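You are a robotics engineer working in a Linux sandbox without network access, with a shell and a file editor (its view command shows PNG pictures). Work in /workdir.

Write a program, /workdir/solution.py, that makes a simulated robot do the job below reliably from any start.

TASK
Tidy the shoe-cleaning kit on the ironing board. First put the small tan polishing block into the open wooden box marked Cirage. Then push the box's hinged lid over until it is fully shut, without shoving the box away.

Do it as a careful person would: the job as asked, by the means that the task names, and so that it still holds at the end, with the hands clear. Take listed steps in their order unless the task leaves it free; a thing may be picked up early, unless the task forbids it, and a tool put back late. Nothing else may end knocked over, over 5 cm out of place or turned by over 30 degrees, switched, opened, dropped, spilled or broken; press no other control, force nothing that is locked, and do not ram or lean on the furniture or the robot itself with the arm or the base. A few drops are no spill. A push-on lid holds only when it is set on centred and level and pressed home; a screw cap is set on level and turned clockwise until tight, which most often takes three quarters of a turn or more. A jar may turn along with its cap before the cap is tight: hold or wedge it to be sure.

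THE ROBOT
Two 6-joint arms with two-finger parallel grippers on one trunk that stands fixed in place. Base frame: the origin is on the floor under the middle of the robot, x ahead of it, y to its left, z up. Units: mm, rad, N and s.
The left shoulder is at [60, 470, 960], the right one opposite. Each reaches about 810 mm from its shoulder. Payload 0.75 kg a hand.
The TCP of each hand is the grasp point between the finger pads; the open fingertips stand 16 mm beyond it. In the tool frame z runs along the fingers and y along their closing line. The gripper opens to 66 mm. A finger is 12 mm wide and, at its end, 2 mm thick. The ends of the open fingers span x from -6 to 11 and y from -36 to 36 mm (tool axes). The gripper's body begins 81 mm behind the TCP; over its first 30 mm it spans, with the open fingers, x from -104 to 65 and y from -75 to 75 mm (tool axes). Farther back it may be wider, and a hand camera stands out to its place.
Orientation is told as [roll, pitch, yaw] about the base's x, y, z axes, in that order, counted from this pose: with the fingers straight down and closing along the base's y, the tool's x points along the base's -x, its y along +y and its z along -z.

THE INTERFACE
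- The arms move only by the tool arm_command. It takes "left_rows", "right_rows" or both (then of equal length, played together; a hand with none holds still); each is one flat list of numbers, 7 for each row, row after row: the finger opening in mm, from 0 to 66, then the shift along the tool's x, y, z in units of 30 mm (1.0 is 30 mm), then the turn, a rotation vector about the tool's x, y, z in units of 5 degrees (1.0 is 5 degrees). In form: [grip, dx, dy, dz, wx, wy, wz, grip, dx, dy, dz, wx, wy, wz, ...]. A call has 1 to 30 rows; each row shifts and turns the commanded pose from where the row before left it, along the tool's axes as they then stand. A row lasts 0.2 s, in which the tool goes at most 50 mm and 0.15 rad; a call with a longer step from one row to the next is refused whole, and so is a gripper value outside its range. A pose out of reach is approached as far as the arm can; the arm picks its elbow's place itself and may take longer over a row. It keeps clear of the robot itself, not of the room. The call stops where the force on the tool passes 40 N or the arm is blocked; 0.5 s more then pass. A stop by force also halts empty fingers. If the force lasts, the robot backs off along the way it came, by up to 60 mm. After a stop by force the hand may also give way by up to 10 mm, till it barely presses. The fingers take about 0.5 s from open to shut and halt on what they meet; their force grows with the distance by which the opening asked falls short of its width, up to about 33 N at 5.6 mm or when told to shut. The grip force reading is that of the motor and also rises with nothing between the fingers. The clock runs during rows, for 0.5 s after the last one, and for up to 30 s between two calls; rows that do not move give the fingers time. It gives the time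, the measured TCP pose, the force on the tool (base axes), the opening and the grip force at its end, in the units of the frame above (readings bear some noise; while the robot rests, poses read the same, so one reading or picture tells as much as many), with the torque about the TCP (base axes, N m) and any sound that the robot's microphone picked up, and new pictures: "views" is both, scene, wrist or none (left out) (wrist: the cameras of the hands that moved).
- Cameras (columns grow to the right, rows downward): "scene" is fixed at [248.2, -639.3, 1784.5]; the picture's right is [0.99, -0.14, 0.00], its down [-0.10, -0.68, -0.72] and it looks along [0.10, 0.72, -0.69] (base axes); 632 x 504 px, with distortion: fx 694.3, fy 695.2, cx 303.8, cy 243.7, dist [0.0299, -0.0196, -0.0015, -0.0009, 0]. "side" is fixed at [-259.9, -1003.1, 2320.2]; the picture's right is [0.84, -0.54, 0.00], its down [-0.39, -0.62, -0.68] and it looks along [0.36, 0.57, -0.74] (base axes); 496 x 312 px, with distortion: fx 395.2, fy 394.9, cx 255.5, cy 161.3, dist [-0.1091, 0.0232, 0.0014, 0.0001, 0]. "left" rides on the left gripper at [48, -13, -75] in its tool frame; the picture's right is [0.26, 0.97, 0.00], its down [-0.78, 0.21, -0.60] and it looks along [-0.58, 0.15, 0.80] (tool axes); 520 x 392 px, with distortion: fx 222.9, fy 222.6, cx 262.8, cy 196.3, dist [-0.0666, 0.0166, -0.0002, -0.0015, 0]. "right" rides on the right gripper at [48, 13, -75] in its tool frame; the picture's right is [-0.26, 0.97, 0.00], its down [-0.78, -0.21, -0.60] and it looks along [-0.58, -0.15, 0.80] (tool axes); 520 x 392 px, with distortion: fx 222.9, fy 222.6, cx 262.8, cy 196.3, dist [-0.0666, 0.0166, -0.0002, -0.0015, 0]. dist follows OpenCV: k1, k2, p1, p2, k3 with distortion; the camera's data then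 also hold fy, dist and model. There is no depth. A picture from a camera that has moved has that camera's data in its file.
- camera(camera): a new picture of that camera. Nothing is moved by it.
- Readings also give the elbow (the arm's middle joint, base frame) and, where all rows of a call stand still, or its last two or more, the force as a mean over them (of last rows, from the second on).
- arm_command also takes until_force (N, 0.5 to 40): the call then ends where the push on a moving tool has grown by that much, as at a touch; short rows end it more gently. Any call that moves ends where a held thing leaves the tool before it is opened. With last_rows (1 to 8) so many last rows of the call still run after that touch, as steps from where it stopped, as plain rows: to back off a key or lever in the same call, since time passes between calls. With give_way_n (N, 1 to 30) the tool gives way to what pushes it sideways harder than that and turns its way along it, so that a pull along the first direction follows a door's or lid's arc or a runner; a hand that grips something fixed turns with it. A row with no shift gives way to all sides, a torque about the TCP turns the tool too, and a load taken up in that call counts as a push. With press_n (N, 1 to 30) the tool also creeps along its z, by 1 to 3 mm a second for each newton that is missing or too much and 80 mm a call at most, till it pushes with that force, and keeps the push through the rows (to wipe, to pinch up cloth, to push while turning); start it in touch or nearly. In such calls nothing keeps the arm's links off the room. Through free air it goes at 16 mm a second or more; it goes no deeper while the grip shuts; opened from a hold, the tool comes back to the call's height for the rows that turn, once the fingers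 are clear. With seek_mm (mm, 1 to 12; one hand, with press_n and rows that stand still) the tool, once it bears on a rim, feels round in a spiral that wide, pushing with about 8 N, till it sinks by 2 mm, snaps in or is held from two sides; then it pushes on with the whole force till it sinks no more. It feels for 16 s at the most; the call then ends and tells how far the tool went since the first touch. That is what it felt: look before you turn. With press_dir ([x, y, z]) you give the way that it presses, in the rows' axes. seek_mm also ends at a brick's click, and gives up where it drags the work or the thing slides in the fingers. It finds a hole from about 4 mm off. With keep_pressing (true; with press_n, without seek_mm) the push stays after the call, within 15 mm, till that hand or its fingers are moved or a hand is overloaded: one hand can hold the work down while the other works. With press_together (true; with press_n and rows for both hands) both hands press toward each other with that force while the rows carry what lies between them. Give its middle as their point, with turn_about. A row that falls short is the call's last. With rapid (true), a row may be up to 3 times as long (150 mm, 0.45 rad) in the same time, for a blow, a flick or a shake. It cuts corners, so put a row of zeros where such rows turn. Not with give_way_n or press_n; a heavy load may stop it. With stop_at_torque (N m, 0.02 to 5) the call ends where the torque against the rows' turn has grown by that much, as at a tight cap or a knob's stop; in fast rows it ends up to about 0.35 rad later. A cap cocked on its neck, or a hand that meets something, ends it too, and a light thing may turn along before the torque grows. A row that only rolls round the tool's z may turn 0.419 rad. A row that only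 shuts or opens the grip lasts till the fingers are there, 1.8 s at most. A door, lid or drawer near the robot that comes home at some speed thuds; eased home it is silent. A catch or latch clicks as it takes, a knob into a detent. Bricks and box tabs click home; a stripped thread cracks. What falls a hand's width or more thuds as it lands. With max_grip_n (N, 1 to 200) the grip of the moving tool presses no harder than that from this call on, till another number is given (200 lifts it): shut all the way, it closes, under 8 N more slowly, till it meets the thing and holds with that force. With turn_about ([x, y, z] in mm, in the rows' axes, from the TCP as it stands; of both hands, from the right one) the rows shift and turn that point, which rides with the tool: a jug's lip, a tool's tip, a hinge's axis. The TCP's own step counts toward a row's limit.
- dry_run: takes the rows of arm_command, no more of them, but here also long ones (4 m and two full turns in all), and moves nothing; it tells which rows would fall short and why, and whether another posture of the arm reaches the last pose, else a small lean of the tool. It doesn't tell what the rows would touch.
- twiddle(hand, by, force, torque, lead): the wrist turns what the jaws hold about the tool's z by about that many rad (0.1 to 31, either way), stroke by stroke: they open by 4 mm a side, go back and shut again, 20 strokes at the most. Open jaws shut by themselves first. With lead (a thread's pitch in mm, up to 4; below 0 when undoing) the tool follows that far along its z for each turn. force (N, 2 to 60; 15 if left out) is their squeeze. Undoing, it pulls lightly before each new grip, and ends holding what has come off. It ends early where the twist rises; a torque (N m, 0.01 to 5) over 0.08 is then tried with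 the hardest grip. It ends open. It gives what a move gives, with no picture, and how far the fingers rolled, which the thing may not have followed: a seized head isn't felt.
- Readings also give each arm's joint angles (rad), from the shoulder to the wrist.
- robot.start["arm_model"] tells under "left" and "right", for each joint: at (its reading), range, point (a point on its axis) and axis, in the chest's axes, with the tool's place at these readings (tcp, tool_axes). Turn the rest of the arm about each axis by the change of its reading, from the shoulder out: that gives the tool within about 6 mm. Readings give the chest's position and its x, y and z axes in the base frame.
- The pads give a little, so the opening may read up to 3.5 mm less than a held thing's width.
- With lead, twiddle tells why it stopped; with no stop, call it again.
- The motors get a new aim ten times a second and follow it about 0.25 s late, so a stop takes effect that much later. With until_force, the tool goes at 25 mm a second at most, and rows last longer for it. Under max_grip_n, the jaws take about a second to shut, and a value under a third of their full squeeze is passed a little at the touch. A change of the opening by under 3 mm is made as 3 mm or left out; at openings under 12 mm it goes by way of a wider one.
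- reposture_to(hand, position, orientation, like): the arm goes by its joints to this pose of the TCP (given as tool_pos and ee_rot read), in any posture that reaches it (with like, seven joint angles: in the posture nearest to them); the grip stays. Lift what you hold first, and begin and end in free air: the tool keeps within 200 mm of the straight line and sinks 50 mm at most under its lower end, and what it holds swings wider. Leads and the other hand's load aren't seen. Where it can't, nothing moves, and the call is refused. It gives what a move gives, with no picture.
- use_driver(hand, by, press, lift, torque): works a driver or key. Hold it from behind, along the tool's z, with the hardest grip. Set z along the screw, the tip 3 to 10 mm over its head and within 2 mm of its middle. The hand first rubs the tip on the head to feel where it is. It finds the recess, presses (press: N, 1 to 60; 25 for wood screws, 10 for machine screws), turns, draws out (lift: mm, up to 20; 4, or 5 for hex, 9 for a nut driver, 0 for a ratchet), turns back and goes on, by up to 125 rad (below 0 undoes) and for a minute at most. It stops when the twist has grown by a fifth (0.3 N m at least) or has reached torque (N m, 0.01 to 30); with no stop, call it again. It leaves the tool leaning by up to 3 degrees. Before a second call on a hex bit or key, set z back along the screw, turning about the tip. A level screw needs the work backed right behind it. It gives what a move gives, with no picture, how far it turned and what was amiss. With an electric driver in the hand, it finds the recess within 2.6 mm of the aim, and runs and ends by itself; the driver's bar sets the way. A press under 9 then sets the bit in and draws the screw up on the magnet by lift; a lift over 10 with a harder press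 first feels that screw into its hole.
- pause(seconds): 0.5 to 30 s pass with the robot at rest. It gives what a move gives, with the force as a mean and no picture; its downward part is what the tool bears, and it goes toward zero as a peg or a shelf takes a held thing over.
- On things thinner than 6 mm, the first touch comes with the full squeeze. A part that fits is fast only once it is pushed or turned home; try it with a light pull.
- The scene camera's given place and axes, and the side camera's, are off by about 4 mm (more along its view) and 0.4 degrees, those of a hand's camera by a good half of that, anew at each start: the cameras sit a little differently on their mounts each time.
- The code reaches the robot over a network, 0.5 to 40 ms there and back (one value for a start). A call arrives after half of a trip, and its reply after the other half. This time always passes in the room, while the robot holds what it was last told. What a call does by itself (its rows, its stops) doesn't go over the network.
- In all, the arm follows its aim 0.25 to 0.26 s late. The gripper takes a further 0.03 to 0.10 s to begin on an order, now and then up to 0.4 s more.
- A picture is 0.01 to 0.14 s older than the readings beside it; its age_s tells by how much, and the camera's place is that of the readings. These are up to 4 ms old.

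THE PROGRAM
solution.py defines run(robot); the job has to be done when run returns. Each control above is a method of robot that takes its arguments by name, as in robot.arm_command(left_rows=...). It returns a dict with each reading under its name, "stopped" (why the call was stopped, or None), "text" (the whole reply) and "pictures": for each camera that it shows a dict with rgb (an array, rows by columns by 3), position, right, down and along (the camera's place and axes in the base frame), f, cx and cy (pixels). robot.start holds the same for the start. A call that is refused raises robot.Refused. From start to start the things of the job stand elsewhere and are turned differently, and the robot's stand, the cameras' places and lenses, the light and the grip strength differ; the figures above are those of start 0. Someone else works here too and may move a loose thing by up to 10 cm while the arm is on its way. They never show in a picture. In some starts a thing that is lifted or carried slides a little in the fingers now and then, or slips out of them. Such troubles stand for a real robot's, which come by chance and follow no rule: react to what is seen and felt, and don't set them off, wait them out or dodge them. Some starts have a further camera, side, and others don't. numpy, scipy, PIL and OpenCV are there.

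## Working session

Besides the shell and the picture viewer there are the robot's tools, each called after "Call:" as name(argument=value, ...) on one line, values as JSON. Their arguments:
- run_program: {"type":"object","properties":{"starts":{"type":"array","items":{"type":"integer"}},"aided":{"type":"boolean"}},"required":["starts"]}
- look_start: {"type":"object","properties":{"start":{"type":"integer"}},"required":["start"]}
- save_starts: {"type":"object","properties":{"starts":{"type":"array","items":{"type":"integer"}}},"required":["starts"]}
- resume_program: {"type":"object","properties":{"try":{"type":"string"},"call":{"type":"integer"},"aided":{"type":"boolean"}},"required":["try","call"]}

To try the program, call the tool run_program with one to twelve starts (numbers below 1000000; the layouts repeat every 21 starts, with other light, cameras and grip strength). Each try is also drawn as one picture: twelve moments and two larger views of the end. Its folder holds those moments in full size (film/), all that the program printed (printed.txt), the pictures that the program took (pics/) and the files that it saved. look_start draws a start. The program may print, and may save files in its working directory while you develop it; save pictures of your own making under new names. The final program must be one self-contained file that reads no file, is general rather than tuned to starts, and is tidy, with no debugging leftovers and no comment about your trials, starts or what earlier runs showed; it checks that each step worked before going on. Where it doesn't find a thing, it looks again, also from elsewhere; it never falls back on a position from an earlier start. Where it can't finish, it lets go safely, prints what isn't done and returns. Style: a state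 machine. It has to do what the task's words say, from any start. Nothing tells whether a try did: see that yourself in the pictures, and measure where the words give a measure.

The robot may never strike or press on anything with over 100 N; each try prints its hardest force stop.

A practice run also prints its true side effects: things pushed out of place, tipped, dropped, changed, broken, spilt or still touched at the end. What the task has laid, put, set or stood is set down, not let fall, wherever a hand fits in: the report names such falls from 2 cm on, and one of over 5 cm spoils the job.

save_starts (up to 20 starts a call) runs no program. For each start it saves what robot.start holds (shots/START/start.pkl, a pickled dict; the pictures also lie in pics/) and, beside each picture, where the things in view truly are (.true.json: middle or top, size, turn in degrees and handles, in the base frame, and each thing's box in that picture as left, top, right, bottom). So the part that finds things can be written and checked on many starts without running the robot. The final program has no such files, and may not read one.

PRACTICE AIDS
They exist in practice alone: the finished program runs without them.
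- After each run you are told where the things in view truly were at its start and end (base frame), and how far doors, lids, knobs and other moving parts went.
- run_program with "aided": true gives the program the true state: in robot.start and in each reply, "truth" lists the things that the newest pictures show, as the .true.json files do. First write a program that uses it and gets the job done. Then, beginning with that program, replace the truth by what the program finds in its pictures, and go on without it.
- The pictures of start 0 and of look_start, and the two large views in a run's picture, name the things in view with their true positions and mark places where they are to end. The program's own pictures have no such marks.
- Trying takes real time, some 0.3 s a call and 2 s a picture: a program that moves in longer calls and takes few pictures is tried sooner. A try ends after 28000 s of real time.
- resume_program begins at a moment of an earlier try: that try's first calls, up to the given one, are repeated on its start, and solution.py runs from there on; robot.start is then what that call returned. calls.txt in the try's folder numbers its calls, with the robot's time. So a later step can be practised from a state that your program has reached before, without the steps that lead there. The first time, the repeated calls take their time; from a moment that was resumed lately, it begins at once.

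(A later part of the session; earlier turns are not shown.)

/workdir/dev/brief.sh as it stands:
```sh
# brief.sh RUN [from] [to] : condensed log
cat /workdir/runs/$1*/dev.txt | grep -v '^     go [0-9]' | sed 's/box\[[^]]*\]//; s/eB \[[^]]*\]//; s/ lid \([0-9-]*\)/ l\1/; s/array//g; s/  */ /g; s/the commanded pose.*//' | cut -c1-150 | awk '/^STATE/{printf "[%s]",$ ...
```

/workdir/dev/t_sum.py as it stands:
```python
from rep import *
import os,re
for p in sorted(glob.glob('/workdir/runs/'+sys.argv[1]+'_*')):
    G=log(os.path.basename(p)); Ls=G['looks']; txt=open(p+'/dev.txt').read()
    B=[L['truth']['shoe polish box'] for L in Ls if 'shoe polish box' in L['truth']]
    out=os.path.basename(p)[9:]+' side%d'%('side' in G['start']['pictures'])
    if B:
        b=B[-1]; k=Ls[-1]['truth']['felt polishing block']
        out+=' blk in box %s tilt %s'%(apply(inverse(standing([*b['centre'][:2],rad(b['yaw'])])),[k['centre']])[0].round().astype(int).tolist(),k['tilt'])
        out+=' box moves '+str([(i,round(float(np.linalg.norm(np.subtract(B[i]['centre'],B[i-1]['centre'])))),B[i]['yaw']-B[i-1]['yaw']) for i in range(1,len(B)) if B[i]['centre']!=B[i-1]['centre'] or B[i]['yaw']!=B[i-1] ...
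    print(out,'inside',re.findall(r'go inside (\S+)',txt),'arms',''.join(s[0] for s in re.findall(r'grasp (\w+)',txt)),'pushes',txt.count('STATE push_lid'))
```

Call:
run_program(starts=[608,609,610,611,612,613,614,615,616,617,1043], aided=true)

```text
start 608: the program ran to its end; ended at 193 s after 117 calls; force stops 0; side effects: none; picture: runs/023_start608/film.png
truly, at the start (base frame, mm): felt polishing block middle [307.0, 27.0, 895.0], turned 108.0 degrees; shoe polish box middle [475.0, -17.0, 929.0], turned 117.0 degrees; shoe polish box lid middle [407.0, -52.0, 1039.0], turned to 100.3 degrees (shut 0.0, open 105.0); napkin middle [448.0, -560.0, 881.0], its own corners [[340.0, -466.0, 880.0], [340.0, -471.0, 881.0], [346.0, -470.0, 882.0], [350.0, -467.0, 883.0]], 26% lying open; lids drawer middle [588.0, -390.0, 1316.0], slid to 0.0 (shut 0.0, open 133.0); radish drawer middle [588.0, -570.0, 1316.0], slid to 0.0 (shut 0.0, open 133.0); creased napkin middle [452.0, -295.0, 880.0], its own corners [[333.0, -168.0, 880.0], [322.0, -394.0, 883.0], [553.0, -408.0, 880.0], [565.0, -185.0, 881.0]], 100% lying open; ironing board middle [447.0, -399.0, 439.0], turned -90.0 degrees; back kitchen light switch middle [700.0, 460.0, 1193.0], turned to 22.0 degrees (shut -22.0, open 22.0); pegs drawer middle [588.0, -210.0, 1316.0], slid to 0.0 (shut 0.0, open 133.0); bay drawer middle [588.0, -390.0, 1466.0], slid to 0.0 (shut 0.0, open 133.0); leek drawer middle [588.0, -750.0, 1316.0], slid to 0.0 (shut 0.0, open 133.0); thyme drawer middle [588.0, -570.0, 1466.0], slid to 0.0 (shut 0.0, open 133.0)
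truly, at the end (base frame, mm): felt polishing block middle [476.0, -16.0, 901.0], turned -135.0 degrees; shoe polish box middle [475.0, -17.0, 929.0], turned 117.0 degrees; shoe polish box lid middle [476.0, -17.0, 983.0], turned to -0.0 degrees (shut 0.0, open 105.0); napkin middle [448.0, -560.0, 881.0], its own corners [[340.0, -466.0, 880.0], [340.0, -471.0, 881.0], [346.0, -470.0, 882.0], [350.0, -467.0, 883.0]], 26% lying open; lids drawer middle [588.0, -390.0, 1316.0], slid to 0.0 (shut 0.0, open 133.0); radish drawer middle [588.0, -570.0, 1316.0], slid to 0.0 (shut 0.0, open 133.0); string drawer middle [588.0, -30.0, 1316.0], slid to 0.0 (shut 0.0, open 133.0); corks drawer middle [588.0, 150.0, 1316.0], slid to 0.0 (shut 0.0, open 133.0); creased napkin middle [452.0, -295.0, 880.0], its own corners [[333.0, -168.0, 880.0], [322.0, -394.0, 883.0], [553.0, -408.0, 880.0], [565.0, -185.0, 881.0]], 100% lying open; ironing board middle [447.0, -399.0, 439.0], turned -90.0 degrees; pegs drawer middle [588.0, -210.0, 1316.0], slid to 0.0 (shut 0.0, open 133.0); bay drawer middle [588.0, -390.0, 1466.0], slid to 0.0 (shut 0.0, open 133.0); thyme drawer middle [588.0, -570.0, 1466.0], slid to 0.0 (shut 0.0, open 133.0); leek drawer middle [588.0, -750.0, 1316.0], slid to 0.0 (shut 0.0, open 133.0)
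truly, parts that move: shoe polish box lid turns from 0 (shut) to 105 (open) degrees: 100.3 at the start, -0 to 100.5 on the way, -0 at the end; lids drawer slides from 0 (shut) to 133 (open) mm: 0 at the start, 0 to 0 on the way, 0 at the end; radish drawer slides from 0 (shut) to 133 (open) mm: 0 at the start, 0 to 0 on the way, 0 at the end; back kitchen light switch turns from -22 (shut) to 22 (open) degrees: 22 at the start, 22 to 22 on the way, 22 at the end; pegs drawer slides from 0 (shut) to 133 (open) mm: 0 at the start, 0 to 0 on the way, 0 at the end; bay drawer slides from 0 (shut) to 133 (open) mm: 0 at the start, 0 to 0 on the way, 0 at the end; leek drawer slides from 0 (shut) to 133 (open) mm: 0 at the start, 0 to 0 on the way, 0 at the end; thyme drawer slides from 0 (shut) to 133 (open) mm: 0 at the start, 0 to 0 on the way, 0 at the end
   !! call 110 heard thud
The block is in the box and the lid is shut.
cpu 111 s, sim 192 s, looks 40

start 609: the program ran to its end; ended at 225 s after 131 calls; force stops 0; side effects: wooden box tipped; wooden box was pushed out of place; picture: runs/023_start609/film.png
truly, at the start (base frame, mm): felt polishing block middle [331.0, -55.0, 895.0], turned -67.0 degrees; shoe polish box middle [501.0, -27.0, 929.0], turned 41.0 degrees; shoe polish box lid middle [451.0, 31.0, 1039.0], turned to 100.3 degrees (shut 0.0, open 105.0); napkin middle [448.0, -560.0, 881.0], its own corners [[340.0, -466.0, 880.0], [340.0, -471.0, 881.0], [346.0, -470.0, 882.0], [350.0, -467.0, 883.0]], 26% lying open; lids drawer middle [588.0, -390.0, 1316.0], slid to 0.0 (shut 0.0, open 133.0); radish drawer middle [588.0, -570.0, 1316.0], slid to 0.0 (shut 0.0, open 133.0); creased napkin middle [452.0, -295.0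, 880.0], its own corners [[333.0, -168.0, 880.0], [322.0, -394.0, 883.0], [553.0, -408.0, 880.0], [565.0, -185.0, 881.0]], 100% lying open; ironing board middle [447.0, -399.0, 439.0], turned -90.0 degrees; pegs drawer middle [588.0, -210.0, 1316.0], slid to 0.0 (shut 0.0, open 133.0); bay drawer middle [588.0, -390.0, 1466.0], slid to 0.0 (shut 0.0, open 133.0); leek drawer middle [588.0, -750.0, 1316.0], slid to 0.0 (shut 0.0, open 133.0)
truly, at the end (base frame, mm): felt polishing block middle [332.0, -54.0, 895.0], turned -8.0 degrees; shoe polish box middle [436.0, 58.0, 944.0], turned 43.0 degrees; shoe polish box lid middle [357.0, 144.0, 883.0], turned to 95.2 degrees (shut 0.0, open 105.0); napkin middle [448.0, -560.0, 881.0], its own corners [[340.0, -466.0, 880.0], [340.0, -471.0, 881.0], [346.0, -470.0, 882.0], [350.0, -467.0, 883.0]], 26% lying open; lids drawer middle [588.0, -390.0, 1316.0], slid to 0.0 (shut 0.0, open 133.0); radish drawer middle [588.0, -570.0, 1316.0], slid to 0.0 (shut 0.0, open 133.0); creased napkin middle [452.0, -295.0, 880.0], its own corners [[333.0, -168.0, 880.0], [322.0, -394.0, 883.0], [553.0, -408.0, 880.0], [565.0, -185.0, 881.0]], 100% lying open; ironing board middle [447.0, -399.0, 439.0], turned -90.0 degrees; pegs drawer middle [588.0, -210.0, 1316.0], slid to 0.0 (shut 0.0, open 133.0); bay drawer middle [588.0, -390.0, 1466.0], slid to 0.0 (shut 0.0, open 133.0); leek drawer middle [588.0, -750.0, 1316.0], slid to 0.0 (shut 0.0, open 133.0)
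truly, parts that move: shoe polish box lid turns from 0 (shut) to 105 (open) degrees: 100.3 at the start, 95.2 to 105 on the way, 95.2 at the end; lids drawer slides from 0 (shut) to 133 (open) mm: 0 at the start, 0 to 0 on the way, 0 at the end; radish drawer slides from 0 (shut) to 133 (open) mm: 0 at the start, 0 to 0 on the way, 0 at the end; pegs drawer slides from 0 (shut) to 133 (open) mm: 0 at the start, 0 to 0 on the way, 0 at the end; bay drawer slides from 0 (shut) to 133 (open) mm: 0 at the start, 0 to 0 on the way, 0 at the end; leek drawer slides from 0 (shut) to 133 (open) mm: 0 at the start, 0 to 0 on the way, 0 at the end; string drawer slides from 0 (shut) to 133 (open) mm: 0 at the start, 0 to 0 on the way, 0 at the end; moulds drawer slides from 0 (shut) to 133 (open) mm: 0 at the start, 0 to 0 on the way, 0 at the end
carry_block: the block no longer goes in this way
look_around: the box is not where it was
look_around: the box is not where it was
look_around: the box is not where it was
give_up: the box is not where it was
give_up: the box is not where it was
give_up: the box is not where it was
Not done: putting the block into the box, and shutting the lid.
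cpu 139 s, sim 225 s, looks 47

start 610: the program ran to its end; ended at 175 s after 151 calls; force stops 0; side effects: none; picture: runs/023_start610/film.png
truly, at the start (base frame, mm): felt polishing block middle [337.0, 76.0, 895.0], turned -46.0 degrees; shoe polish box middle [448.0, 221.0, 929.0], turned -11.0 degrees; shoe polish box lid middle [462.0, 296.0, 1039.0], turned to 100.3 degrees (shut 0.0, open 105.0); corks drawer middle [380.0, 380.0, 1316.0], slid to 0.0 (shut 0.0, open 133.0); string drawer middle [508.0, 253.0, 1316.0], slid to 0.0 (shut 0.0, open 133.0); nuts drawer middle [380.0, 380.0, 1466.0], slid to 0.0 (shut 0.0, open 133.0); soap drawer middle [508.0, 253.0, 1466.0], slid to 0.0 (shut 0.0, open 133.0); back kitchen light switch middle [241.0, 679.0, 1193.0], turned to 22.0 degrees (shut -22.0, open 22.0); pegs drawer middle [635.0, 126.0, 1316.0], slid to 0.0 (shut 0.0, open 133.0)
truly, at the end (base frame, mm): felt polishing block middle [445.0, 226.0, 925.0], turned 166.0 degrees; shoe polish box middle [448.0, 221.0, 929.0], turned -11.0 degrees; shoe polish box lid middle [448.0, 220.0, 983.0], turned to -0.0 degrees (shut 0.0, open 105.0); corks drawer middle [380.0, 380.0, 1316.0], slid to 0.0 (shut 0.0, open 133.0); string drawer middle [508.0, 253.0, 1316.0], slid to 0.0 (shut 0.0, open 133.0); nuts drawer middle [380.0, 380.0, 1466.0], slid to 0.0 (shut 0.0, open 133.0); back kitchen light switch middle [241.0, 679.0, 1193.0], turned to 22.0 degrees (shut -22.0, open 22.0); soap drawer middle [508.0, 253.0, 1466.0], slid to 0.0 (shut 0.0, open 133.0)
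truly, parts that move: shoe polish box lid turns from 0 (shut) to 105 (open) degrees: 100.3 at the start, -0 to 100.7 on the way, -0 at the end; corks drawer slides from 0 (shut) to 133 (open) mm: 0 at the start, 0 to 0 on the way, 0 at the end; string drawer slides from 0 (shut) to 133 (open) mm: 0 at the start, 0 to 0 on the way, 0 at the end; nuts drawer slides from 0 (shut) to 133 (open) mm: 0 at the start, 0 to 0 on the way, 0 at the end; soap drawer slides from 0 (shut) to 133 (open) mm: 0 at the start, 0 to 0 on the way, 0 at the end; back kitchen light switch turns from -22 (shut) to 22 (open) degrees: 22 at the start, 22 to 22 on the way, 22 at the end; pegs drawer slides from 0 (shut) to 133 (open) mm: 0 at the start, 0 to 0 on the way, 0 at the end; lids drawer slides from 0 (shut) to 133 (open) mm: 0 at the start, 0 to 0 on the way, 0 at the end
carry_block: the arm stopped: stopped in row 5 (left hand): the held thing left the tool; the commanded pose i
put_back: the arm stopped: stopped in row 5 (left hand): the held thing left the tool; the commanded pose is n
   !! call 144 heard thud
The block is in the box and the lid is shut.
cpu 74 s, sim 174 s, looks 50

start 611: the program ran to its end; ended at 131 s after 112 calls; force stops 0; side effects: none; picture: runs/023_start611/film.png
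truly, at the start (base frame, mm): felt polishing block middle [257.0, -235.0, 895.0], turned 42.0 degrees; shoe polish box middle [502.0, -188.0, 929.0], turned 148.0 degrees; shoe polish box lid middle [462.0, -253.0, 1039.0], turned to 100.3 degrees (shut 0.0, open 105.0); pegs drawer middle [538.0, -360.0, 1316.0], slid to 0.0 (shut 0.0, open 133.0); string drawer middle [538.0, -180.0, 1316.0], slid to 0.0 (shut 0.0, open 133.0); moulds drawer middle [538.0, -360.0, 1466.0], slid to 0.0 (shut 0.0, open 133.0); lids drawer middle [538.0, -540.0, 1316.0], slid to 0.0 (shut 0.0, open 133.0); soap drawer middle [538.0, -180.0, 1466.0], slid to 0.0 (shut 0.0, open 133.0); creased napkin middle [402.0, -445.0, 880.0], its own corners [[283.0, -318.0, 880.0], [272.0, -544.0, 883.0], [502.0, -559.0, 880.0], [515.0, -335.0, 881.0]], 100% lying open; back kitchen light switch middle [650.0, 310.0, 1193.0], turned to 22.0 degrees (shut -22.0, open 22.0); corks drawer middle [538.0, 0.0, 1316.0], slid to 0.0 (shut 0.0, open 133.0); bay drawer middle [538.0, -540.0, 1466.0], slid to 0.0 (shut 0.0, open 133.0)
truly, at the end (base frame, mm): felt polishing block middle [499.0, -190.0, 901.0], turned 60.0 degrees; shoe polish box middle [502.0, -188.0, 929.0], turned 148.0 degrees; shoe polish box lid middle [502.0, -187.0, 983.0], turned to -0.0 degrees (shut 0.0, open 105.0); string drawer middle [538.0, -180.0, 1316.0], slid to 0.0 (shut 0.0, open 133.0); corks drawer middle [538.0, 0.0, 1316.0], slid to 0.0 (shut 0.0, open 133.0); pegs drawer middle [538.0, -360.0, 1316.0], slid to 0.0 (shut 0.0, open 133.0); back kitchen light switch middle [650.0, 310.0, 1193.0], turned to 22.0 degrees (shut -22.0, open 22.0); creased napkin middle [402.0, -445.0, 880.0], its own corners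 [[283.0, -318.0, 880.0], [272.0, -544.0, 883.0], [502.0, -559.0, 880.0], [515.0, -335.0, 881.0]], 100% lying open; soap drawer middle [538.0, -180.0, 1466.0], slid to 0.0 (shut 0.0, open 133.0); nuts drawer middle [538.0, 0.0, 1466.0], slid to 0.0 (shut 0.0, open 133.0)
truly, parts that move: shoe polish box lid turns from 0 (shut) to 105 (open) degrees: 100.3 at the start, -0 to 100.6 on the way, -0 at the end; pegs drawer slides from 0 (shut) to 133 (open) mm: 0 at the start, 0 to 0 on the way, 0 at the end; string drawer slides from 0 (shut) to 133 (open) mm: 0 at the start, 0 to 0 on the way, 0 at the end; moulds drawer slides from 0 (shut) to 133 (open) mm: 0 at the start, 0 to 0 on the way, 0 at the end; lids drawer slides from 0 (shut) to 133 (open) mm: 0 at the start, 0 to 0 on the way, 0 at the end; soap drawer slides from 0 (shut) to 133 (open) mm: 0 at the start, 0 to 0 on the way, 0 at the end; back kitchen light switch turns from -22 (shut) to 22 (open) degrees: 22 at the start, 22 to 22 on the way, 22 at the end; corks drawer slides from 0 (shut) to 133 (open) mm: 0 at the start, 0 to 0 on the way, 0 at the end
carry_block: the block is sliding out of the fingers
   !! call 102 heard thud
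The block is in the box and the lid is shut.
cpu 55 s, sim 131 s, looks 38

start 612: the program ran to its end; ended at 110 s after 97 calls; force stops 0; side effects: none; picture: runs/023_start612/film.png
truly, at the start (base frame, mm): felt polishing block middle [252.0, -135.0, 895.0], turned 131.0 degrees; shoe polish box middle [466.0, -170.0, 929.0], turned -33.0 degrees; shoe polish box lid middle [507.0, -106.0, 1039.0], turned to 100.3 degrees (shut 0.0, open 105.0); pegs drawer middle [538.0, -360.0, 1316.0], slid to 0.0 (shut 0.0, open 133.0); string drawer middle [538.0, -180.0, 1316.0], slid to 0.0 (shut 0.0, open 133.0); lids drawer middle [538.0, -540.0, 1316.0], slid to 0.0 (shut 0.0, open 133.0); moulds drawer middle [538.0, -360.0, 1466.0], slid to 0.0 (shut 0.0, open 133.0); creased napkin middle [402.0, -445.0, 880.0], its own corners [[283.0, -318.0, 880.0], [272.0, -544.0, 883.0], [503.0, -558.0, 880.0], [515.0, -335.0, 881.0]], 100% lying open; soap drawer middle [538.0, -180.0, 1466.0], slid to 0.0 (shut 0.0, open 133.0); back kitchen light switch middle [650.0, 310.0, 1193.0], turned to 22.0 degrees (shut -22.0, open 22.0); bay drawer middle [538.0, -540.0, 1466.0], slid to 0.0 (shut 0.0, open 133.0); corks drawer middle [538.0, 0.0, 1316.0], slid to 0.0 (shut 0.0, open 133.0)
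truly, at the end (base frame, mm): felt polishing block middle [469.0, -167.0, 901.0], turned 61.0 degrees; shoe polish box middle [466.0, -170.0, 929.0], turned -33.0 degrees; shoe polish box lid middle [466.0, -171.0, 983.0], turned to -0.0 degrees (shut 0.0, open 105.0); back kitchen light switch middle [650.0, 310.0, 1193.0], turned to 22.0 degrees (shut -22.0, open 22.0); string drawer middle [538.0, -180.0, 1316.0], slid to 0.0 (shut 0.0, open 133.0); corks drawer middle [538.0, 0.0, 1316.0], slid to 0.0 (shut 0.0, open 133.0); creased napkin middle [402.0, -445.0, 880.0], its own corners [[283.0, -318.0, 880.0], [272.0, -544.0, 883.0], [503.0, -558.0, 880.0], [515.0, -335.0, 881.0]], 100% lying open
truly, parts that move: shoe polish box lid turns from 0 (shut) to 105 (open) degrees: 100.3 at the start, -0 to 100.4 on the way, -0 at the end; pegs drawer slides from 0 (shut) to 133 (open) mm: 0 at the start, 0 to 0 on the way, 0 at the end; string drawer slides from 0 (shut) to 133 (open) mm: 0 at the start, 0 to 0 on the way, 0 at the end; lids drawer slides from 0 (shut) to 133 (open) mm: 0 at the start, 0 to 0 on the way, 0 at the end; moulds drawer slides from 0 (shut) to 133 (open) mm: 0 at the start, 0 to 0 on the way, 0 at the end; soap drawer slides from 0 (shut) to 133 (open) mm: 0 at the start, 0 to 0 on the way, 0 at the end; back kitchen light switch turns from -22 (shut) to 22 (open) degrees: 22 at the start, 22 to 22 on the way, 22 at the end; bay drawer slides from 0 (shut) to 133 (open) mm: 0 at the start, 0 to 0 on the way, 0 at the end
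   !! call 75 heard thud
The block is in the box and the lid is shut.
cpu 49 s, sim 110 s, looks 33

start 613: the program ran to its end; ended at 147 s after 104 calls; force stops 0; side effects: none; picture: runs/023_start613/film.png
truly, at the start (base frame, mm): felt polishing block middle [297.0, 9.0, 895.0], turned 13.0 degrees; shoe polish box middle [483.0, -26.0, 929.0], turned -49.0 degrees; shoe polish box lid middle [541.0, 24.0, 1039.0], turned to 100.3 degrees (shut 0.0, open 105.0); napkin middle [448.0, -560.0, 881.0], its own corners [[340.0, -466.0, 880.0], [340.0, -471.0, 881.0], [346.0, -470.0, 882.0], [350.0, -467.0, 883.0]], 26% lying open; lids drawer middle [588.0, -390.0, 1316.0], slid to 0.0 (shut 0.0, open 133.0); radish drawer middle [588.0, -570.0, 1316.0], slid to 0.0 (shut 0.0, open 133.0); creased napkin middle [452.0, -295.0, 880.0], its own corners [[333.0, -168.0, 880.0], [322.0, -394.0, 883.0], [553.0, -408.0, 880.0], [565.0, -185.0, 881.0]], 100% lying open; ironing board middle [447.0, -399.0, 439.0], turned -90.0 degrees; pegs drawer middle [588.0, -210.0, 1316.0], slid to 0.0 (shut 0.0, open 133.0); bay drawer middle [588.0, -390.0, 1466.0], slid to 0.0 (shut 0.0, open 133.0)
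truly, at the end (base frame, mm): felt polishing block middle [495.0, -28.0, 901.0], turned 30.0 degrees; shoe polish box middle [483.0, -26.0, 929.0], turned -49.0 degrees; shoe polish box lid middle [482.0, -27.0, 983.0], turned to -0.0 degrees (shut 0.0, open 105.0); creased napkin middle [452.0, -295.0, 880.0], its own corners [[333.0, -168.0, 880.0], [322.0, -394.0, 883.0], [553.0, -408.0, 880.0], [565.0, -185.0, 881.0]], 100% lying open; ironing board middle [447.0, -399.0, 439.0], turned -90.0 degrees; pegs drawer middle [588.0, -210.0, 1316.0], slid to 0.0 (shut 0.0, open 133.0); lids drawer middle [588.0, -390.0, 1316.0], slid to 0.0 (shut 0.0, open 133.0); napkin middle [448.0, -560.0, 881.0], its own corners [[340.0, -466.0, 880.0], [340.0, -471.0, 881.0], [346.0, -470.0, 882.0], [350.0, -467.0, 883.0]], 26% lying open; string drawer middle [588.0, -30.0, 1316.0], slid to 0.0 (shut 0.0, open 133.0)
truly, parts that move: shoe polish box lid turns from 0 (shut) to 105 (open) degrees: 100.3 at the start, -0 to 100.4 on the way, -0 at the end; lids drawer slides from 0 (shut) to 133 (open) mm: 0 at the start, 0 to 0 on the way, 0 at the end; radish drawer slides from 0 (shut) to 133 (open) mm: 0 at the start, 0 to 0 on the way, 0 at the end; pegs drawer slides from 0 (shut) to 133 (open) mm: 0 at the start, 0 to 0 on the way, 0 at the end; bay drawer slides from 0 (shut) to 133 (open) mm: 0 at the start, 0 to 0 on the way, 0 at the end; string drawer slides from 0 (shut) to 133 (open) mm: 0 at the start, 0 to 0 on the way, 0 at the end; back kitchen light switch turns from -22 (shut) to 22 (open) degrees: 22 at the start, 22 to 22 on the way, 22 at the end; corks drawer slides from 0 (shut) to 133 (open) mm: 0 at the start, 0 to 0 on the way, 0 at the end
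reach_block: the block is not where it was
   !! call 86 heard thud
The block is in the box and the lid is shut.
cpu 75 s, sim 147 s, looks 36

start 614: the program ran to its end; ended at 166 s after 141 calls; force stops 0; side effects: none; picture: runs/023_start614/film.png
truly, at the start (base frame, mm): felt polishing block middle [266.0, -231.0, 895.0], turned -67.0 degrees; shoe polish box middle [477.0, -157.0, 929.0], turned 99.0 degrees; shoe polish box lid middle [402.0, -169.0, 1039.0], turned to 100.3 degrees (shut 0.0, open 105.0); string drawer middle [538.0, -180.0, 1316.0], slid to 0.0 (shut 0.0, open 133.0); pegs drawer middle [538.0, -360.0, 1316.0], slid to 0.0 (shut 0.0, open 133.0); corks drawer middle [538.0, 0.0, 1316.0], slid to 0.0 (shut 0.0, open 133.0); soap drawer middle [538.0, -180.0, 1466.0], slid to 0.0 (shut 0.0, open 133.0); back kitchen light switch middle [650.0, 310.0, 1193.0], turned to 22.0 degrees (shut -22.0, open 22.0); moulds drawer middle [538.0, -360.0, 1466.0], slid to 0.0 (shut 0.0, open 133.0); creased napkin middle [402.0, -445.0, 880.0], its own corners [[283.0, -318.0, 880.0], [272.0, -544.0, 883.0], [503.0, -558.0, 880.0], [515.0, -335.0, 881.0]], 100% lying open; lids drawer middle [538.0, -540.0, 1316.0], slid to 0.0 (shut 0.0, open 133.0); nuts drawer middle [538.0, 0.0, 1466.0], slid to 0.0 (shut 0.0, open 133.0)
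truly, at the end (base frame, mm): felt polishing block middle [480.0, -148.0, 901.0], turned 179.0 degrees; shoe polish box middle [477.0, -157.0, 929.0], turned 99.0 degrees; shoe polish box lid middle [478.0, -157.0, 983.0], turned to -0.0 degrees (shut 0.0, open 105.0); corks drawer middle [538.0, 0.0, 1316.0], slid to 0.0 (shut 0.0, open 133.0); string drawer middle [538.0, -180.0, 1316.0], slid to 0.0 (shut 0.0, open 133.0); back kitchen light switch middle [650.0, 310.0, 1193.0], turned to 22.0 degrees (shut -22.0, open 22.0); nuts drawer middle [538.0, 0.0, 1466.0], slid to 0.0 (shut 0.0, open 133.0); pegs drawer middle [538.0, -360.0, 1316.0], slid to 0.0 (shut 0.0, open 133.0); soap drawer middle [538.0, -180.0, 1466.0], slid to 0.0 (shut 0.0, open 133.0)
truly, parts that move: shoe polish box lid turns from 0 (shut) to 105 (open) degrees: 100.3 at the start, -0 to 100.4 on the way, -0 at the end; string drawer slides from 0 (shut) to 133 (open) mm: 0 at the start, 0 to 0 on the way, 0 at the end; pegs drawer slides from 0 (shut) to 133 (open) mm: 0 at the start, 0 to 0 on the way, 0 at the end; corks drawer slides from 0 (shut) to 133 (open) mm: 0 at the start, 0 to 0 on the way, 0 at the end; soap drawer slides from 0 (shut) to 133 (open) mm: 0 at the start, 0 to 0 on the way, 0 at the end; back kitchen light switch turns from -22 (shut) to 22 (open) degrees: 22 at the start, 22 to 22 on the way, 22 at the end; moulds drawer slides from 0 (shut) to 133 (open) mm: 0 at the start, 0 to 0 on the way, 0 at the end; lids drawer slides from 0 (shut) to 133 (open) mm: 0 at the start, 0 to 0 on the way, 0 at the end
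reach_block: the block is not where it was
   !! call 134 heard thud
The block is in the box and the lid is shut.
cpu 69 s, sim 166 s, looks 47

start 615: the program ran to its end; ended at 174 s after 145 calls; force stops 0; side effects: none; picture: runs/023_start615/film.png
truly, at the start (base frame, mm): felt polishing block middle [334.0, 128.0, 895.0], turned -38.0 degrees; shoe polish box middle [454.0, 242.0, 929.0], turned 148.0 degrees; shoe polish box lid middle [413.0, 177.0, 1039.0], turned to 100.3 degrees (shut 0.0, open 105.0); corks drawer middle [416.0, 416.0, 1316.0], slid to -0.0 (shut 0.0, open 133.0); string drawer middle [543.0, 289.0, 1316.0], slid to 0.0 (shut 0.0, open 133.0); nuts drawer middle [416.0, 416.0, 1466.0], slid to 0.0 (shut 0.0, open 133.0); soap drawer middle [543.0, 289.0, 1466.0], slid to 0.0 (shut 0.0, open 133.0); pegs drawer middle [670.0, 161.0, 1316.0], slid to 0.0 (shut 0.0, open 133.0); sewing box middle [518.0, 362.0, 1600.0], turned -43.0 degrees
truly, at the end (base frame, mm): felt polishing block middle [461.0, 243.0, 901.0], turned 87.0 degrees; shoe polish box middle [454.0, 242.0, 929.0], turned 148.0 degrees; shoe polish box lid middle [454.0, 242.0, 983.0], turned to -0.0 degrees (shut 0.0, open 105.0); corks drawer middle [416.0, 416.0, 1316.0], slid to -0.0 (shut 0.0, open 133.0); string drawer middle [543.0, 289.0, 1316.0], slid to 0.0 (shut 0.0, open 133.0); pegs drawer middle [670.0, 161.0, 1316.0], slid to 0.0 (shut 0.0, open 133.0); nuts drawer middle [416.0, 416.0, 1466.0], slid to 0.0 (shut 0.0, open 133.0); soap drawer middle [543.0, 289.0, 1466.0], slid to 0.0 (shut 0.0, open 133.0); creased napkin middle [634.0, 5.0, 880.0], its own corners [[460.0, 11.0, 880.0], [612.0, -157.0, 883.0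], [786.0, -4.0, 880.0], [636.0, 162.0, 881.0]], 100% lying open
truly, parts that move: shoe polish box lid turns from 0 (shut) to 105 (open) degrees: 100.3 at the start, -0 to 100.6 on the way, -0 at the end; corks drawer slides from 0 (shut) to 133 (open) mm: -0 at the start, -0 to -0 on the way, -0 at the end; string drawer slides from 0 (shut) to 133 (open) mm: 0 at the start, 0 to 0 on the way, 0 at the end; nuts drawer slides from 0 (shut) to 133 (open) mm: 0 at the start, 0 to 0 on the way, 0 at the end; soap drawer slides from 0 (shut) to 133 (open) mm: 0 at the start, 0 to 0 on the way, 0 at the end; pegs drawer slides from 0 (shut) to 133 (open) mm: 0 at the start, 0 to 0 on the way, 0 at the end; lids drawer slides from 0 (shut) to 133 (open) mm: 0 at the start, 0 to 0 on the way, 0 at the end; moulds drawer slides from 0 (shut) to 133 (open) mm: 0 at the start, 0 to 0 on the way, 0 at the end
reach_block: the block is not where it was
carry_block: the arm stopped: stopped in row 5 (left hand): the held thing left the tool; the commanded pose i
   !! call 138 heard thud
The block is in the box and the lid is shut.
cpu 76 s, sim 173 s, looks 49

start 616: the program ran to its end; ended at 157 s after 131 calls; force stops 0; side effects: none; picture: runs/023_start616/film.png
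truly, at the start (base frame, mm): felt polishing block middle [293.0, -268.0, 895.0], turned -21.0 degrees; shoe polish box middle [494.0, -143.0, 929.0], turned -175.0 degrees; shoe polish box lid middle [501.0, -219.0, 1039.0], turned to 100.3 degrees (shut 0.0, open 105.0); string drawer middle [538.0, -180.0, 1316.0], slid to 0.0 (shut 0.0, open 133.0); pegs drawer middle [538.0, -360.0, 1316.0], slid to 0.0 (shut 0.0, open 133.0); corks drawer middle [538.0, 0.0, 1316.0], slid to 0.0 (shut 0.0, open 133.0); soap drawer middle [538.0, -180.0, 1466.0], slid to 0.0 (shut 0.0, open 133.0); back kitchen light switch middle [650.0, 310.0, 1193.0], turned to 22.0 degrees (shut -22.0, open 22.0); moulds drawer middle [538.0, -360.0, 1466.0], slid to 0.0 (shut 0.0, open 133.0); nuts drawer middle [538.0, 0.0, 1466.0], slid to 0.0 (shut 0.0, open 133.0); creased napkin middle [402.0, -445.0, 880.0], its own corners [[283.0, -318.0, 880.0], [272.0, -544.0, 883.0], [502.0, -559.0, 880.0], [515.0, -335.0, 881.0]], 100% lying open; lids drawer middle [538.0, -540.0, 1316.0], slid to 0.0 (shut 0.0, open 133.0)
truly, at the end (base frame, mm): felt polishing block middle [496.0, -138.0, 901.0], turned 100.0 degrees; shoe polish box middle [494.0, -143.0, 929.0], turned -175.0 degrees; shoe polish box lid middle [494.0, -142.0, 983.0], turned to -0.0 degrees (shut 0.0, open 105.0); creased napkin middle [402.0, -445.0, 880.0], its own corners [[283.0, -318.0, 880.0], [272.0, -544.0, 883.0], [502.0, -559.0, 880.0], [515.0, -335.0, 881.0]], 100% lying open; pegs drawer middle [538.0, -360.0, 1316.0], slid to 0.0 (shut 0.0, open 133.0); ironing board middle [397.0, -549.0, 439.0], turned -90.0 degrees; string drawer middle [538.0, -180.0, 1316.0], slid to 0.0 (shut 0.0, open 133.0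); lids drawer middle [538.0, -540.0, 1316.0], slid to 0.0 (shut 0.0, open 133.0); back kitchen light switch middle [650.0, 310.0, 1193.0], turned to 22.0 degrees (shut -22.0, open 22.0); napkin middle [398.0, -710.0, 881.0], its own corners [[289.0, -617.0, 880.0], [290.0, -622.0, 881.0], [296.0, -620.0, 882.0], [300.0, -617.0, 883.0]], 26% lying open; moulds drawer middle [538.0, -360.0, 1466.0], slid to 0.0 (shut 0.0, open 133.0)
truly, parts that move: shoe polish box lid turns from 0 (shut) to 105 (open) degrees: 100.3 at the start, -0 to 100.5 on the way, -0 at the end; string drawer slides from 0 (shut) to 133 (open) mm: 0 at the start, 0 to 0 on the way, 0 at the end; pegs drawer slides from 0 (shut) to 133 (open) mm: 0 at the start, 0 to 0 on the way, 0 at the end; corks drawer slides from 0 (shut) to 133 (open) mm: 0 at the start, 0 to 0 on the way, 0 at the end; soap drawer slides from 0 (shut) to 133 (open) mm: 0 at the start, 0 to 0 on the way, 0 at the end; back kitchen light switch turns from -22 (shut) to 22 (open) degrees: 22 at the start, 22 to 22 on the way, 22 at the end; moulds drawer slides from 0 (shut) to 133 (open) mm: 0 at the start, 0 to 0 on the way, 0 at the end; nuts drawer slides from 0 (shut) to 133 (open) mm: 0 at the start, 0 to 0 on the way, 0 at the end
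carry_block: the arm stopped: stopped in row 6 (right hand): the held thing left the tool; the commanded pose 
   !! call 118 heard thud
The block is in the box and the lid is shut.
cpu 75 s, sim 157 s, looks 44

start 617: the program ran to its end; ended at 122 s after 96 calls; force stops 0; side effects: none; picture: runs/023_start617/film.png
truly, at the start (base frame, mm): felt polishing block middle [315.0, -96.0, 895.0], turned -104.0 degrees; shoe polish box middle [494.0, -110.0, 929.0], turned 25.0 degrees; shoe polish box lid middle [462.0, -41.0, 1039.0], turned to 100.3 degrees (shut 0.0, open 105.0); string drawer middle [588.0, -130.0, 1316.0], slid to 0.0 (shut 0.0, open 133.0); pegs drawer middle [588.0, -310.0, 1316.0], slid to 0.0 (shut 0.0, open 133.0); corks drawer middle [588.0, 50.0, 1316.0], slid to 0.0 (shut 0.0, open 133.0); soap drawer middle [588.0, -130.0, 1466.0], slid to 0.0 (shut 0.0, open 133.0)
truly, at the end (base frame, mm): felt polishing block middle [497.0, -106.0, 901.0], turned -68.0 degrees; shoe polish box middle [494.0, -110.0, 929.0], turned 25.0 degrees; shoe polish box lid middle [494.0, -111.0, 983.0], turned to -0.0 degrees (shut 0.0, open 105.0); string drawer middle [588.0, -130.0, 1316.0], slid to 0.0 (shut 0.0, open 133.0); creased napkin middle [452.0, -395.0, 880.0], its own corners [[333.0, -268.0, 880.0], [322.0, -494.0, 883.0], [552.0, -509.0, 880.0], [565.0, -285.0, 881.0]], 100% lying open; corks drawer middle [588.0, 50.0, 1316.0], slid to 0.0 (shut 0.0, open 133.0); pegs drawer middle [588.0, -310.0, 1316.0], slid to 0.0 (shut 0.0, open 133.0); soap drawer middle [588.0, -130.0, 1466.0], slid to 0.0 (shut 0.0, open 133.0)
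truly, parts that move: shoe polish box lid turns from 0 (shut) to 105 (open) degrees: 100.3 at the start, -0 to 100.4 on the way, -0 at the end; string drawer slides from 0 (shut) to 133 (open) mm: 0 at the start, 0 to 0 on the way, 0 at the end; pegs drawer slides from 0 (shut) to 133 (open) mm: 0 at the start, 0 to 0 on the way, 0 at the end; corks drawer slides from 0 (shut) to 133 (open) mm: 0 at the start, 0 to 0 on the way, 0 at the end; soap drawer slides from 0 (shut) to 133 (open) mm: 0 at the start, 0 to 0 on the way, 0 at the end; back kitchen light switch turns from -22 (shut) to 22 (open) degrees: 22 at the start, 22 to 22 on the way, 22 at the end; lids drawer slides from 0 (shut) to 133 (open) mm: 0 at the start, 0 to 0 on the way, 0 at the end; moulds drawer slides from 0 (shut) to 133 (open) mm: 0 at the start, 0 to 0 on the way, 0 at the end
   !! call 89 heard thud
The block is in the box and the lid is shut.
cpu 60 s, sim 122 s, looks 33

start 1043: the program ran to its end; ended at 153 s after 97 calls; force stops 0; side effects: none; picture: runs/023_start1043/film.png
truly, at the start (base frame, mm): felt polishing block middle [347.0, -27.0, 895.0], turned 34.0 degrees; shoe polish box middle [492.0, -12.0, 929.0], turned -88.0 degrees; shoe polish box lid middle [568.0, -9.0, 1039.0], turned to 100.3 degrees (shut 0.0, open 105.0); napkin middle [448.0, -560.0, 881.0], its own corners [[340.0, -466.0, 880.0], [340.0, -471.0, 881.0], [346.0, -470.0, 882.0], [350.0, -467.0, 883.0]], 26% lying open; lids drawer middle [588.0, -390.0, 1316.0], slid to 0.0 (shut 0.0, open 133.0); radish drawer middle [588.0, -570.0, 1316.0], slid to 0.0 (shut 0.0, open 133.0); creased napkin middle [452.0, -295.0, 880.0], its own corners [[333.0, -168.0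, 880.0], [322.0, -394.0, 883.0], [553.0, -408.0, 880.0], [565.0, -185.0, 881.0]], 100% lying open; ironing board middle [447.0, -399.0, 439.0], turned -90.0 degrees; pegs drawer middle [588.0, -210.0, 1316.0], slid to 0.0 (shut 0.0, open 133.0); leek drawer middle [588.0, -750.0, 1316.0], slid to 0.0 (shut 0.0, open 133.0); bay drawer middle [588.0, -390.0, 1466.0], slid to 0.0 (shut 0.0, open 133.0); thyme drawer middle [588.0, -570.0, 1466.0], slid to 0.0 (shut 0.0, open 133.0)
truly, at the end (base frame, mm): felt polishing block middle [497.0, 26.0, 901.0], turned 17.0 degrees; shoe polish box middle [492.0, -12.0, 929.0], turned -88.0 degrees; shoe polish box lid middle [491.0, -12.0, 983.0], turned to -0.0 degrees (shut 0.0, open 105.0); creased napkin middle [452.0, -295.0, 880.0], its own corners [[333.0, -168.0, 880.0], [322.0, -394.0, 883.0], [553.0, -408.0, 880.0], [565.0, -185.0, 881.0]], 100% lying open; ironing board middle [447.0, -399.0, 439.0], turned -90.0 degrees; pegs drawer middle [588.0, -210.0, 1316.0], slid to 0.0 (shut 0.0, open 133.0); lids drawer middle [588.0, -390.0, 1316.0], slid to 0.0 (shut 0.0, open 133.0); string drawer middle [588.0, -30.0, 1316.0], slid to 0.0 (shut 0.0, open 133.0); napkin middle [448.0, -560.0, 881.0], its own corners [[340.0, -466.0, 880.0], [340.0, -471.0, 881.0], [346.0, -470.0, 882.0], [350.0, -467.0, 883.0]], 26% lying open; moulds drawer middle [588.0, -210.0, 1466.0], slid to 0.0 (shut 0.0, open 133.0)
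truly, parts that move: shoe polish box lid turns from 0 (shut) to 105 (open) degrees: 100.3 at the start, -0 to 100.4 on the way, -0 at the end; lids drawer slides from 0 (shut) to 133 (open) mm: 0 at the start, 0 to 0 on the way, 0 at the end; radish drawer slides from 0 (shut) to 133 (open) mm: 0 at the start, 0 to 0 on the way, 0 at the end; pegs drawer slides from 0 (shut) to 133 (open) mm: 0 at the start, 0 to 0 on the way, 0 at the end; leek drawer slides from 0 (shut) to 133 (open) mm: 0 at the start, 0 to 0 on the way, 0 at the end; bay drawer slides from 0 (shut) to 133 (open) mm: 0 at the start, 0 to 0 on the way, 0 at the end; thyme drawer slides from 0 (shut) to 133 (open) mm: 0 at the start, 0 to 0 on the way, 0 at the end; string drawer slides from 0 (shut) to 133 (open) mm: 0 at the start, 0 to 0 on the way, 0 at the end
look_around: the box is not where it was
   !! call 87 heard thud
The block is in the box and the lid is shut.
cpu 81 s, sim 153 s, looks 33
```

```bash
cd /workdir/dev; bash brief.sh 023_start609; python t_sum.py 023
```

```text
[find_things] L0 c0 t0 tl 100 eK [-3.5 -2.5 0. ] tilt 0/0
[decide][plan_grasp]grasp right 41 tight 2
[survey] L1 c3 t34 l100 blk[35:38/4:5] tl 100 eK [-2.2 1. 0. ] tilt 0/0 d 7.3 F 19
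 L2 c6 t36 l100 blk[40:44/27:28] tl 100 eK [-1.6 0.3 0. ] tilt 0/0 d 5.4 F 22
[decide][plan_grasp]grasp right 27 tight 3
[reach_block] L3 c9 t51 l100 blk[75:81/31:33] tl 100 eK [-0.5 0.9 0. ] tilt 0/0 d 2.5 F 29
 L4 c12 t53 l100 blk[54:62/20:22] tl 100 eK [-0.4 -0.5 0. ] tilt 0/0 d 2.7 F 31
 L5 c15 t55 l100 blk[58:67/11:11] tl 100 eK [-1.7 -0. 0. ] tilt 0/0 d 1.1 F 11
[take_block] L6 c18 t59 l100 blk[53:64/5:5] tl 100 eK [-2.1 -0.6 0. ] tilt 0/0 d 0.9 F 9
 L7 c22 t63 l100 tl 100 eK [-2.5 -1. 0. ] tilt 0/0 held [-1.7 3.2 10.3] w 49.0 d 0.4 F 11
[carry_block] L8 c25 t75 l100 tl 100 eK [-2.2 -0.5 0.5] tilt 8/8 held [-1.2 3.5 10.2] w 49.0 d 1.3 F 8
 L9 c28 t78 l100 tl 100 eK [-3.2 -0.8 0.4] tilt 17/17 held [-0.9 3.1 9.9] w 49.0 d 0.5 F 28
 L10 c31 t82 l101 tl 100 eK [-2.2 1. -0.9] tilt 23/24 held [-0.1 3.5 9.7] w 49.0 d 2.2 F 28
 L11 c34 t84 l101 tl 100 eK [-2.3 -2. -2. ] tilt 27/29 held [-0.1 3.6 11. ] w 49.0 d 2.8 F 23
 L12 c37 t87 l101 tl 100 eK [-0.8 -1.9 -0.8] tilt 29/31 held [ 0.8 3. 10.7] w 49.0 d 1.2 F 12
 L13 c40 t90 l105 tl 100 eK [ 0.7 -1.4 -0.3] tilt 29/31 held [0.4 2.4 8.8] w 49.0 d 2.9 F 26
 L14 c43 t92 l-3 tl 100 eK [-2. -1.7 7.9] tilt 26/26 held [0.4 2.4 8.8] w 49.0 d 8.5 F 21
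laying 756 [-4.7 6.7 -0.4 -0.1 -0.1 12.4 4. -7.8 -0.1 -0.3]
carry_block: the block no longer goes in this way
[take_stock] L15 c45 t92 l-2 tl 100 eK [-3. -1. 8.8] tilt 26/26 held [0.4 2.4 8.8] w 49.0 d 1.2 F 21
[decide][look_around] L16 c48 t96 l4 tl 105 eK [-2.6 3.6 9.1] tilt 21/20 held [0.4 2.4 8.8] w 49.0 d 1.8 F 20
 L17 c51 t100 tl 105 eK [-1. 25.2 8.6] tilt 11/12 held [0.4 2.4 8.8] w 49.0 d 0.0 F 17
look_around: the box is not where it was
[take_stock] L18 c53 t100 tl 105 eK [-0.9 24.1 6.3] tilt 11/12 held [-0.6 1.6 9.7] w 49.0 d 0.0 F 17
[decide][look_around] L19 c56 t107 l8 tl 95 eK [304.3 -6.2 -2.3] tilt 37/41 held [ 0.7 1.8 10.8] w 49.0 d 8.1 F 24
 L20 c59 t112 l9 tl 95 eK [406.5 135.6 -6.7] tilt 61/65 held [ 0.6 1.9 10.4] w 49.0 d 2.4 F 17
 L21 c62 t115 l12 tl 95 eK [518.3 -34.3 -2.8] tilt 80/81 held [-0.3 2.5 8.9] w 49.0 d 10.6 F 14
[take_stock] L22 c64 t115 l13 tl 95 eK [518. -33.5 -2.4] tilt 81/81 held [-0.2 2.3 8.7] w 49.0 d 1.4 F 14
[decide][look_around] L23 c67 t122 l8 tl 95 eK [ 410.5 -124.4 -8.3] tilt 96/98 held [-0.6 2.6 9. ] w 49.0 d 9.0 F 18
 L24 c70 t127 l53 tl 95 eK [ 757.2 -448.9 -7.2] tilt 69/71 held [0.6 3. 8.9] w 49.0 d 0.0 F 7
[take_stock] L25 c72 t127 l53 tl 95 eK [ 757.3 -450.8 -6.6] tilt 69/71 held [0.3 3.4 8.3] w 49.0 d 0.0 F 7
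[decide][look_around] L26 c75 t135 tl 95 eK [ 408.6 -143.3 -7.9] tilt 96/98 held [-0.4 3.3 8.8] w 49.0 d 0.0 F 5
look_around: the box is not where it was
[take_stock] L27 c77 t135 tl 95 eK [ 408.8 -143. -7.4] tilt 96/98 held [-0. 2.8 9.1] w 49.0 d 0.0 F 5
[decide][look_around] L28 c80 t143 l57 tl 95 eK [ -4.2 -4.2 -17.1] tilt 98/100 held [-0.6 2.3 9.6] w 49.0 d 10.2 F 21
 L29 c83 t147 l-2 tl 95 eK [-14.9 -5.7 -14.4] tilt 106/108 held [-0.6 2.5 9.1] w 49.0 d 3.2 F 17
 L30 c86 t152 l-1 tl 95 eK [-12.5 -9.2 -9.6] tilt 95/96 held [-0.6 2.4 9. ] w 49.0 d 0.0 F 6
[take_stock] L31 c88 t152 l-0 tl 95 eK [-11.2 -9.5 -9.5] tilt 95/96 held [-0.6 2.3 9. ] w 49.0 d 0.0 F 6
[decide][look_around] L32 c91 t162 l-3 tl 95 eK [-40.3 25.5 -12.7] tilt 68/70 held [-0.4 3.4 9.8] w 49.0 d 0.0 F 9
look_around: the box is not where it was
[take_stock] L33 c93 t162 l-4 tl 95 eK [-41.9 25.4 -12.4] tilt 68/70 held [-1.3 2.9 9. ] w 49.0 d 0.0 F 9
[decide][look_around] L34 c96 t171 l-5 tl 95 eK [-50. 9.9 -6.5] tilt 62/63 held [-0.1 2.9 10.9] w 49.0 d 0.0 F 8
[take_stock] L35 c98 t171 l-1 tl 95 eK [ -9.2 -19.6 -7.1] tilt 62/63 held [-0.4 2.7 10.5] w 49.0 d 0.0 F 8
[decide][look_around] L36 c101 t178 l-0 tl 95 eK [-11.8 -20.4 -10.5] tilt 76/77 held [-1. 3.7 10.2] w 49.0 d 0.0 F 16
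[take_stock] L37 c103 t178 l-0 tl 95 eK [-10.7 -19.9 -11.2] tilt 76/77 held [-0.9 3.4 9.8] w 49.0 d 0.0 F 16
[decide][look_around][end_search][give_up] L38 c106 t191 tl 95 eK [ -6.1 -14.7 -10.8] tilt 14/15 held [-2.1 2.5 10.8] w 49.0 d 0.0 F 14
give_up: the box is not where it was
 L39 c109 t197 l1 tl 95 eK [-15.1 -2. -13.4] tilt 5/5 held [-2.2 2.2 10.5] w 49.0 d 7.2 F 19
 L40 c112 t201 l0 tl 95 eK [-19.8 -9.9 -19.8] tilt 3/1 held [-1.3 1.9 9.7] w 49.0 d 11.3 F 19
 L41 c115 t203 l1 tl 95 eK [ -9.6 -10. -19.1] tilt 1/2 held [-1.2 2.1 10.2] w 49.0 d 5.2 F 4
 L42 c118 t208 l1 tl 95 eK [ -2.8 -13.7 -15.9] tilt 1/2 held [-1.1 2.7 9.8] w 49.0 d 4.9 F 16
 L43 c122 t213 l1 tl 95 d 3.6 F 10
 L44 c125 t216 l1 tl 95 d 3.2 F 17
 L45 c128 t219 l3 tl 95 d 0.5 F 19
give_up: the box is not where it was
 L46 c131 t225 tl 95 d 0.0 F 5
give_up: the box is not where it was
Not done: putting the block into the box, and shutting the lid.
cpu 139 s, sim 225 s, looks 47
1043 side0 blk in box [-38, 6, 22] tilt 0 box moves [] inside ['1.00'] arms rrr pushes 1
608 side0 blk in box [0, -1, 22] tilt 0 box moves [] inside ['0.92'] arms lll pushes 1
609 side0 blk in box [-152, -11, 16] tilt 0 box moves [(16, 12, 0.0), (17, 23, 0.0), (19, 80, 2.0)] inside [] arms rr pushes 0
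610 side0 blk in box [-4, 4, 46] tilt 90 box moves [] inside ['0.64', '0.73'] arms llllll pushes 1
611 side0 blk in box [1, 3, 22] tilt 0 box moves [] inside ['0.94'] arms rrrr pushes 1
612 side0 blk in box [1, 4, 22] tilt 0 box moves [] inside ['0.87'] arms rrrr pushes 2
613 side0 blk in box [9, 8, 22] tilt 0 box moves [] inside ['0.83'] arms rrrr pushes 1
614 side0 blk in box [8, -4, 22] tilt 0 box moves [] inside ['0.99'] arms rrrr pushes 1
615 side0 blk in box [-5, -5, 22] tilt 0 box moves [] inside ['0.97'] arms lllll pushes 1
616 side0 blk in box [-2, -5, 22] tilt 0 box moves [] inside ['0.89'] arms rrrr pushes 1
617 side0 blk in box [4, 2, 22] tilt 0 box moves [] inside ['0.00', '0.97'] arms rrr pushes 1
```

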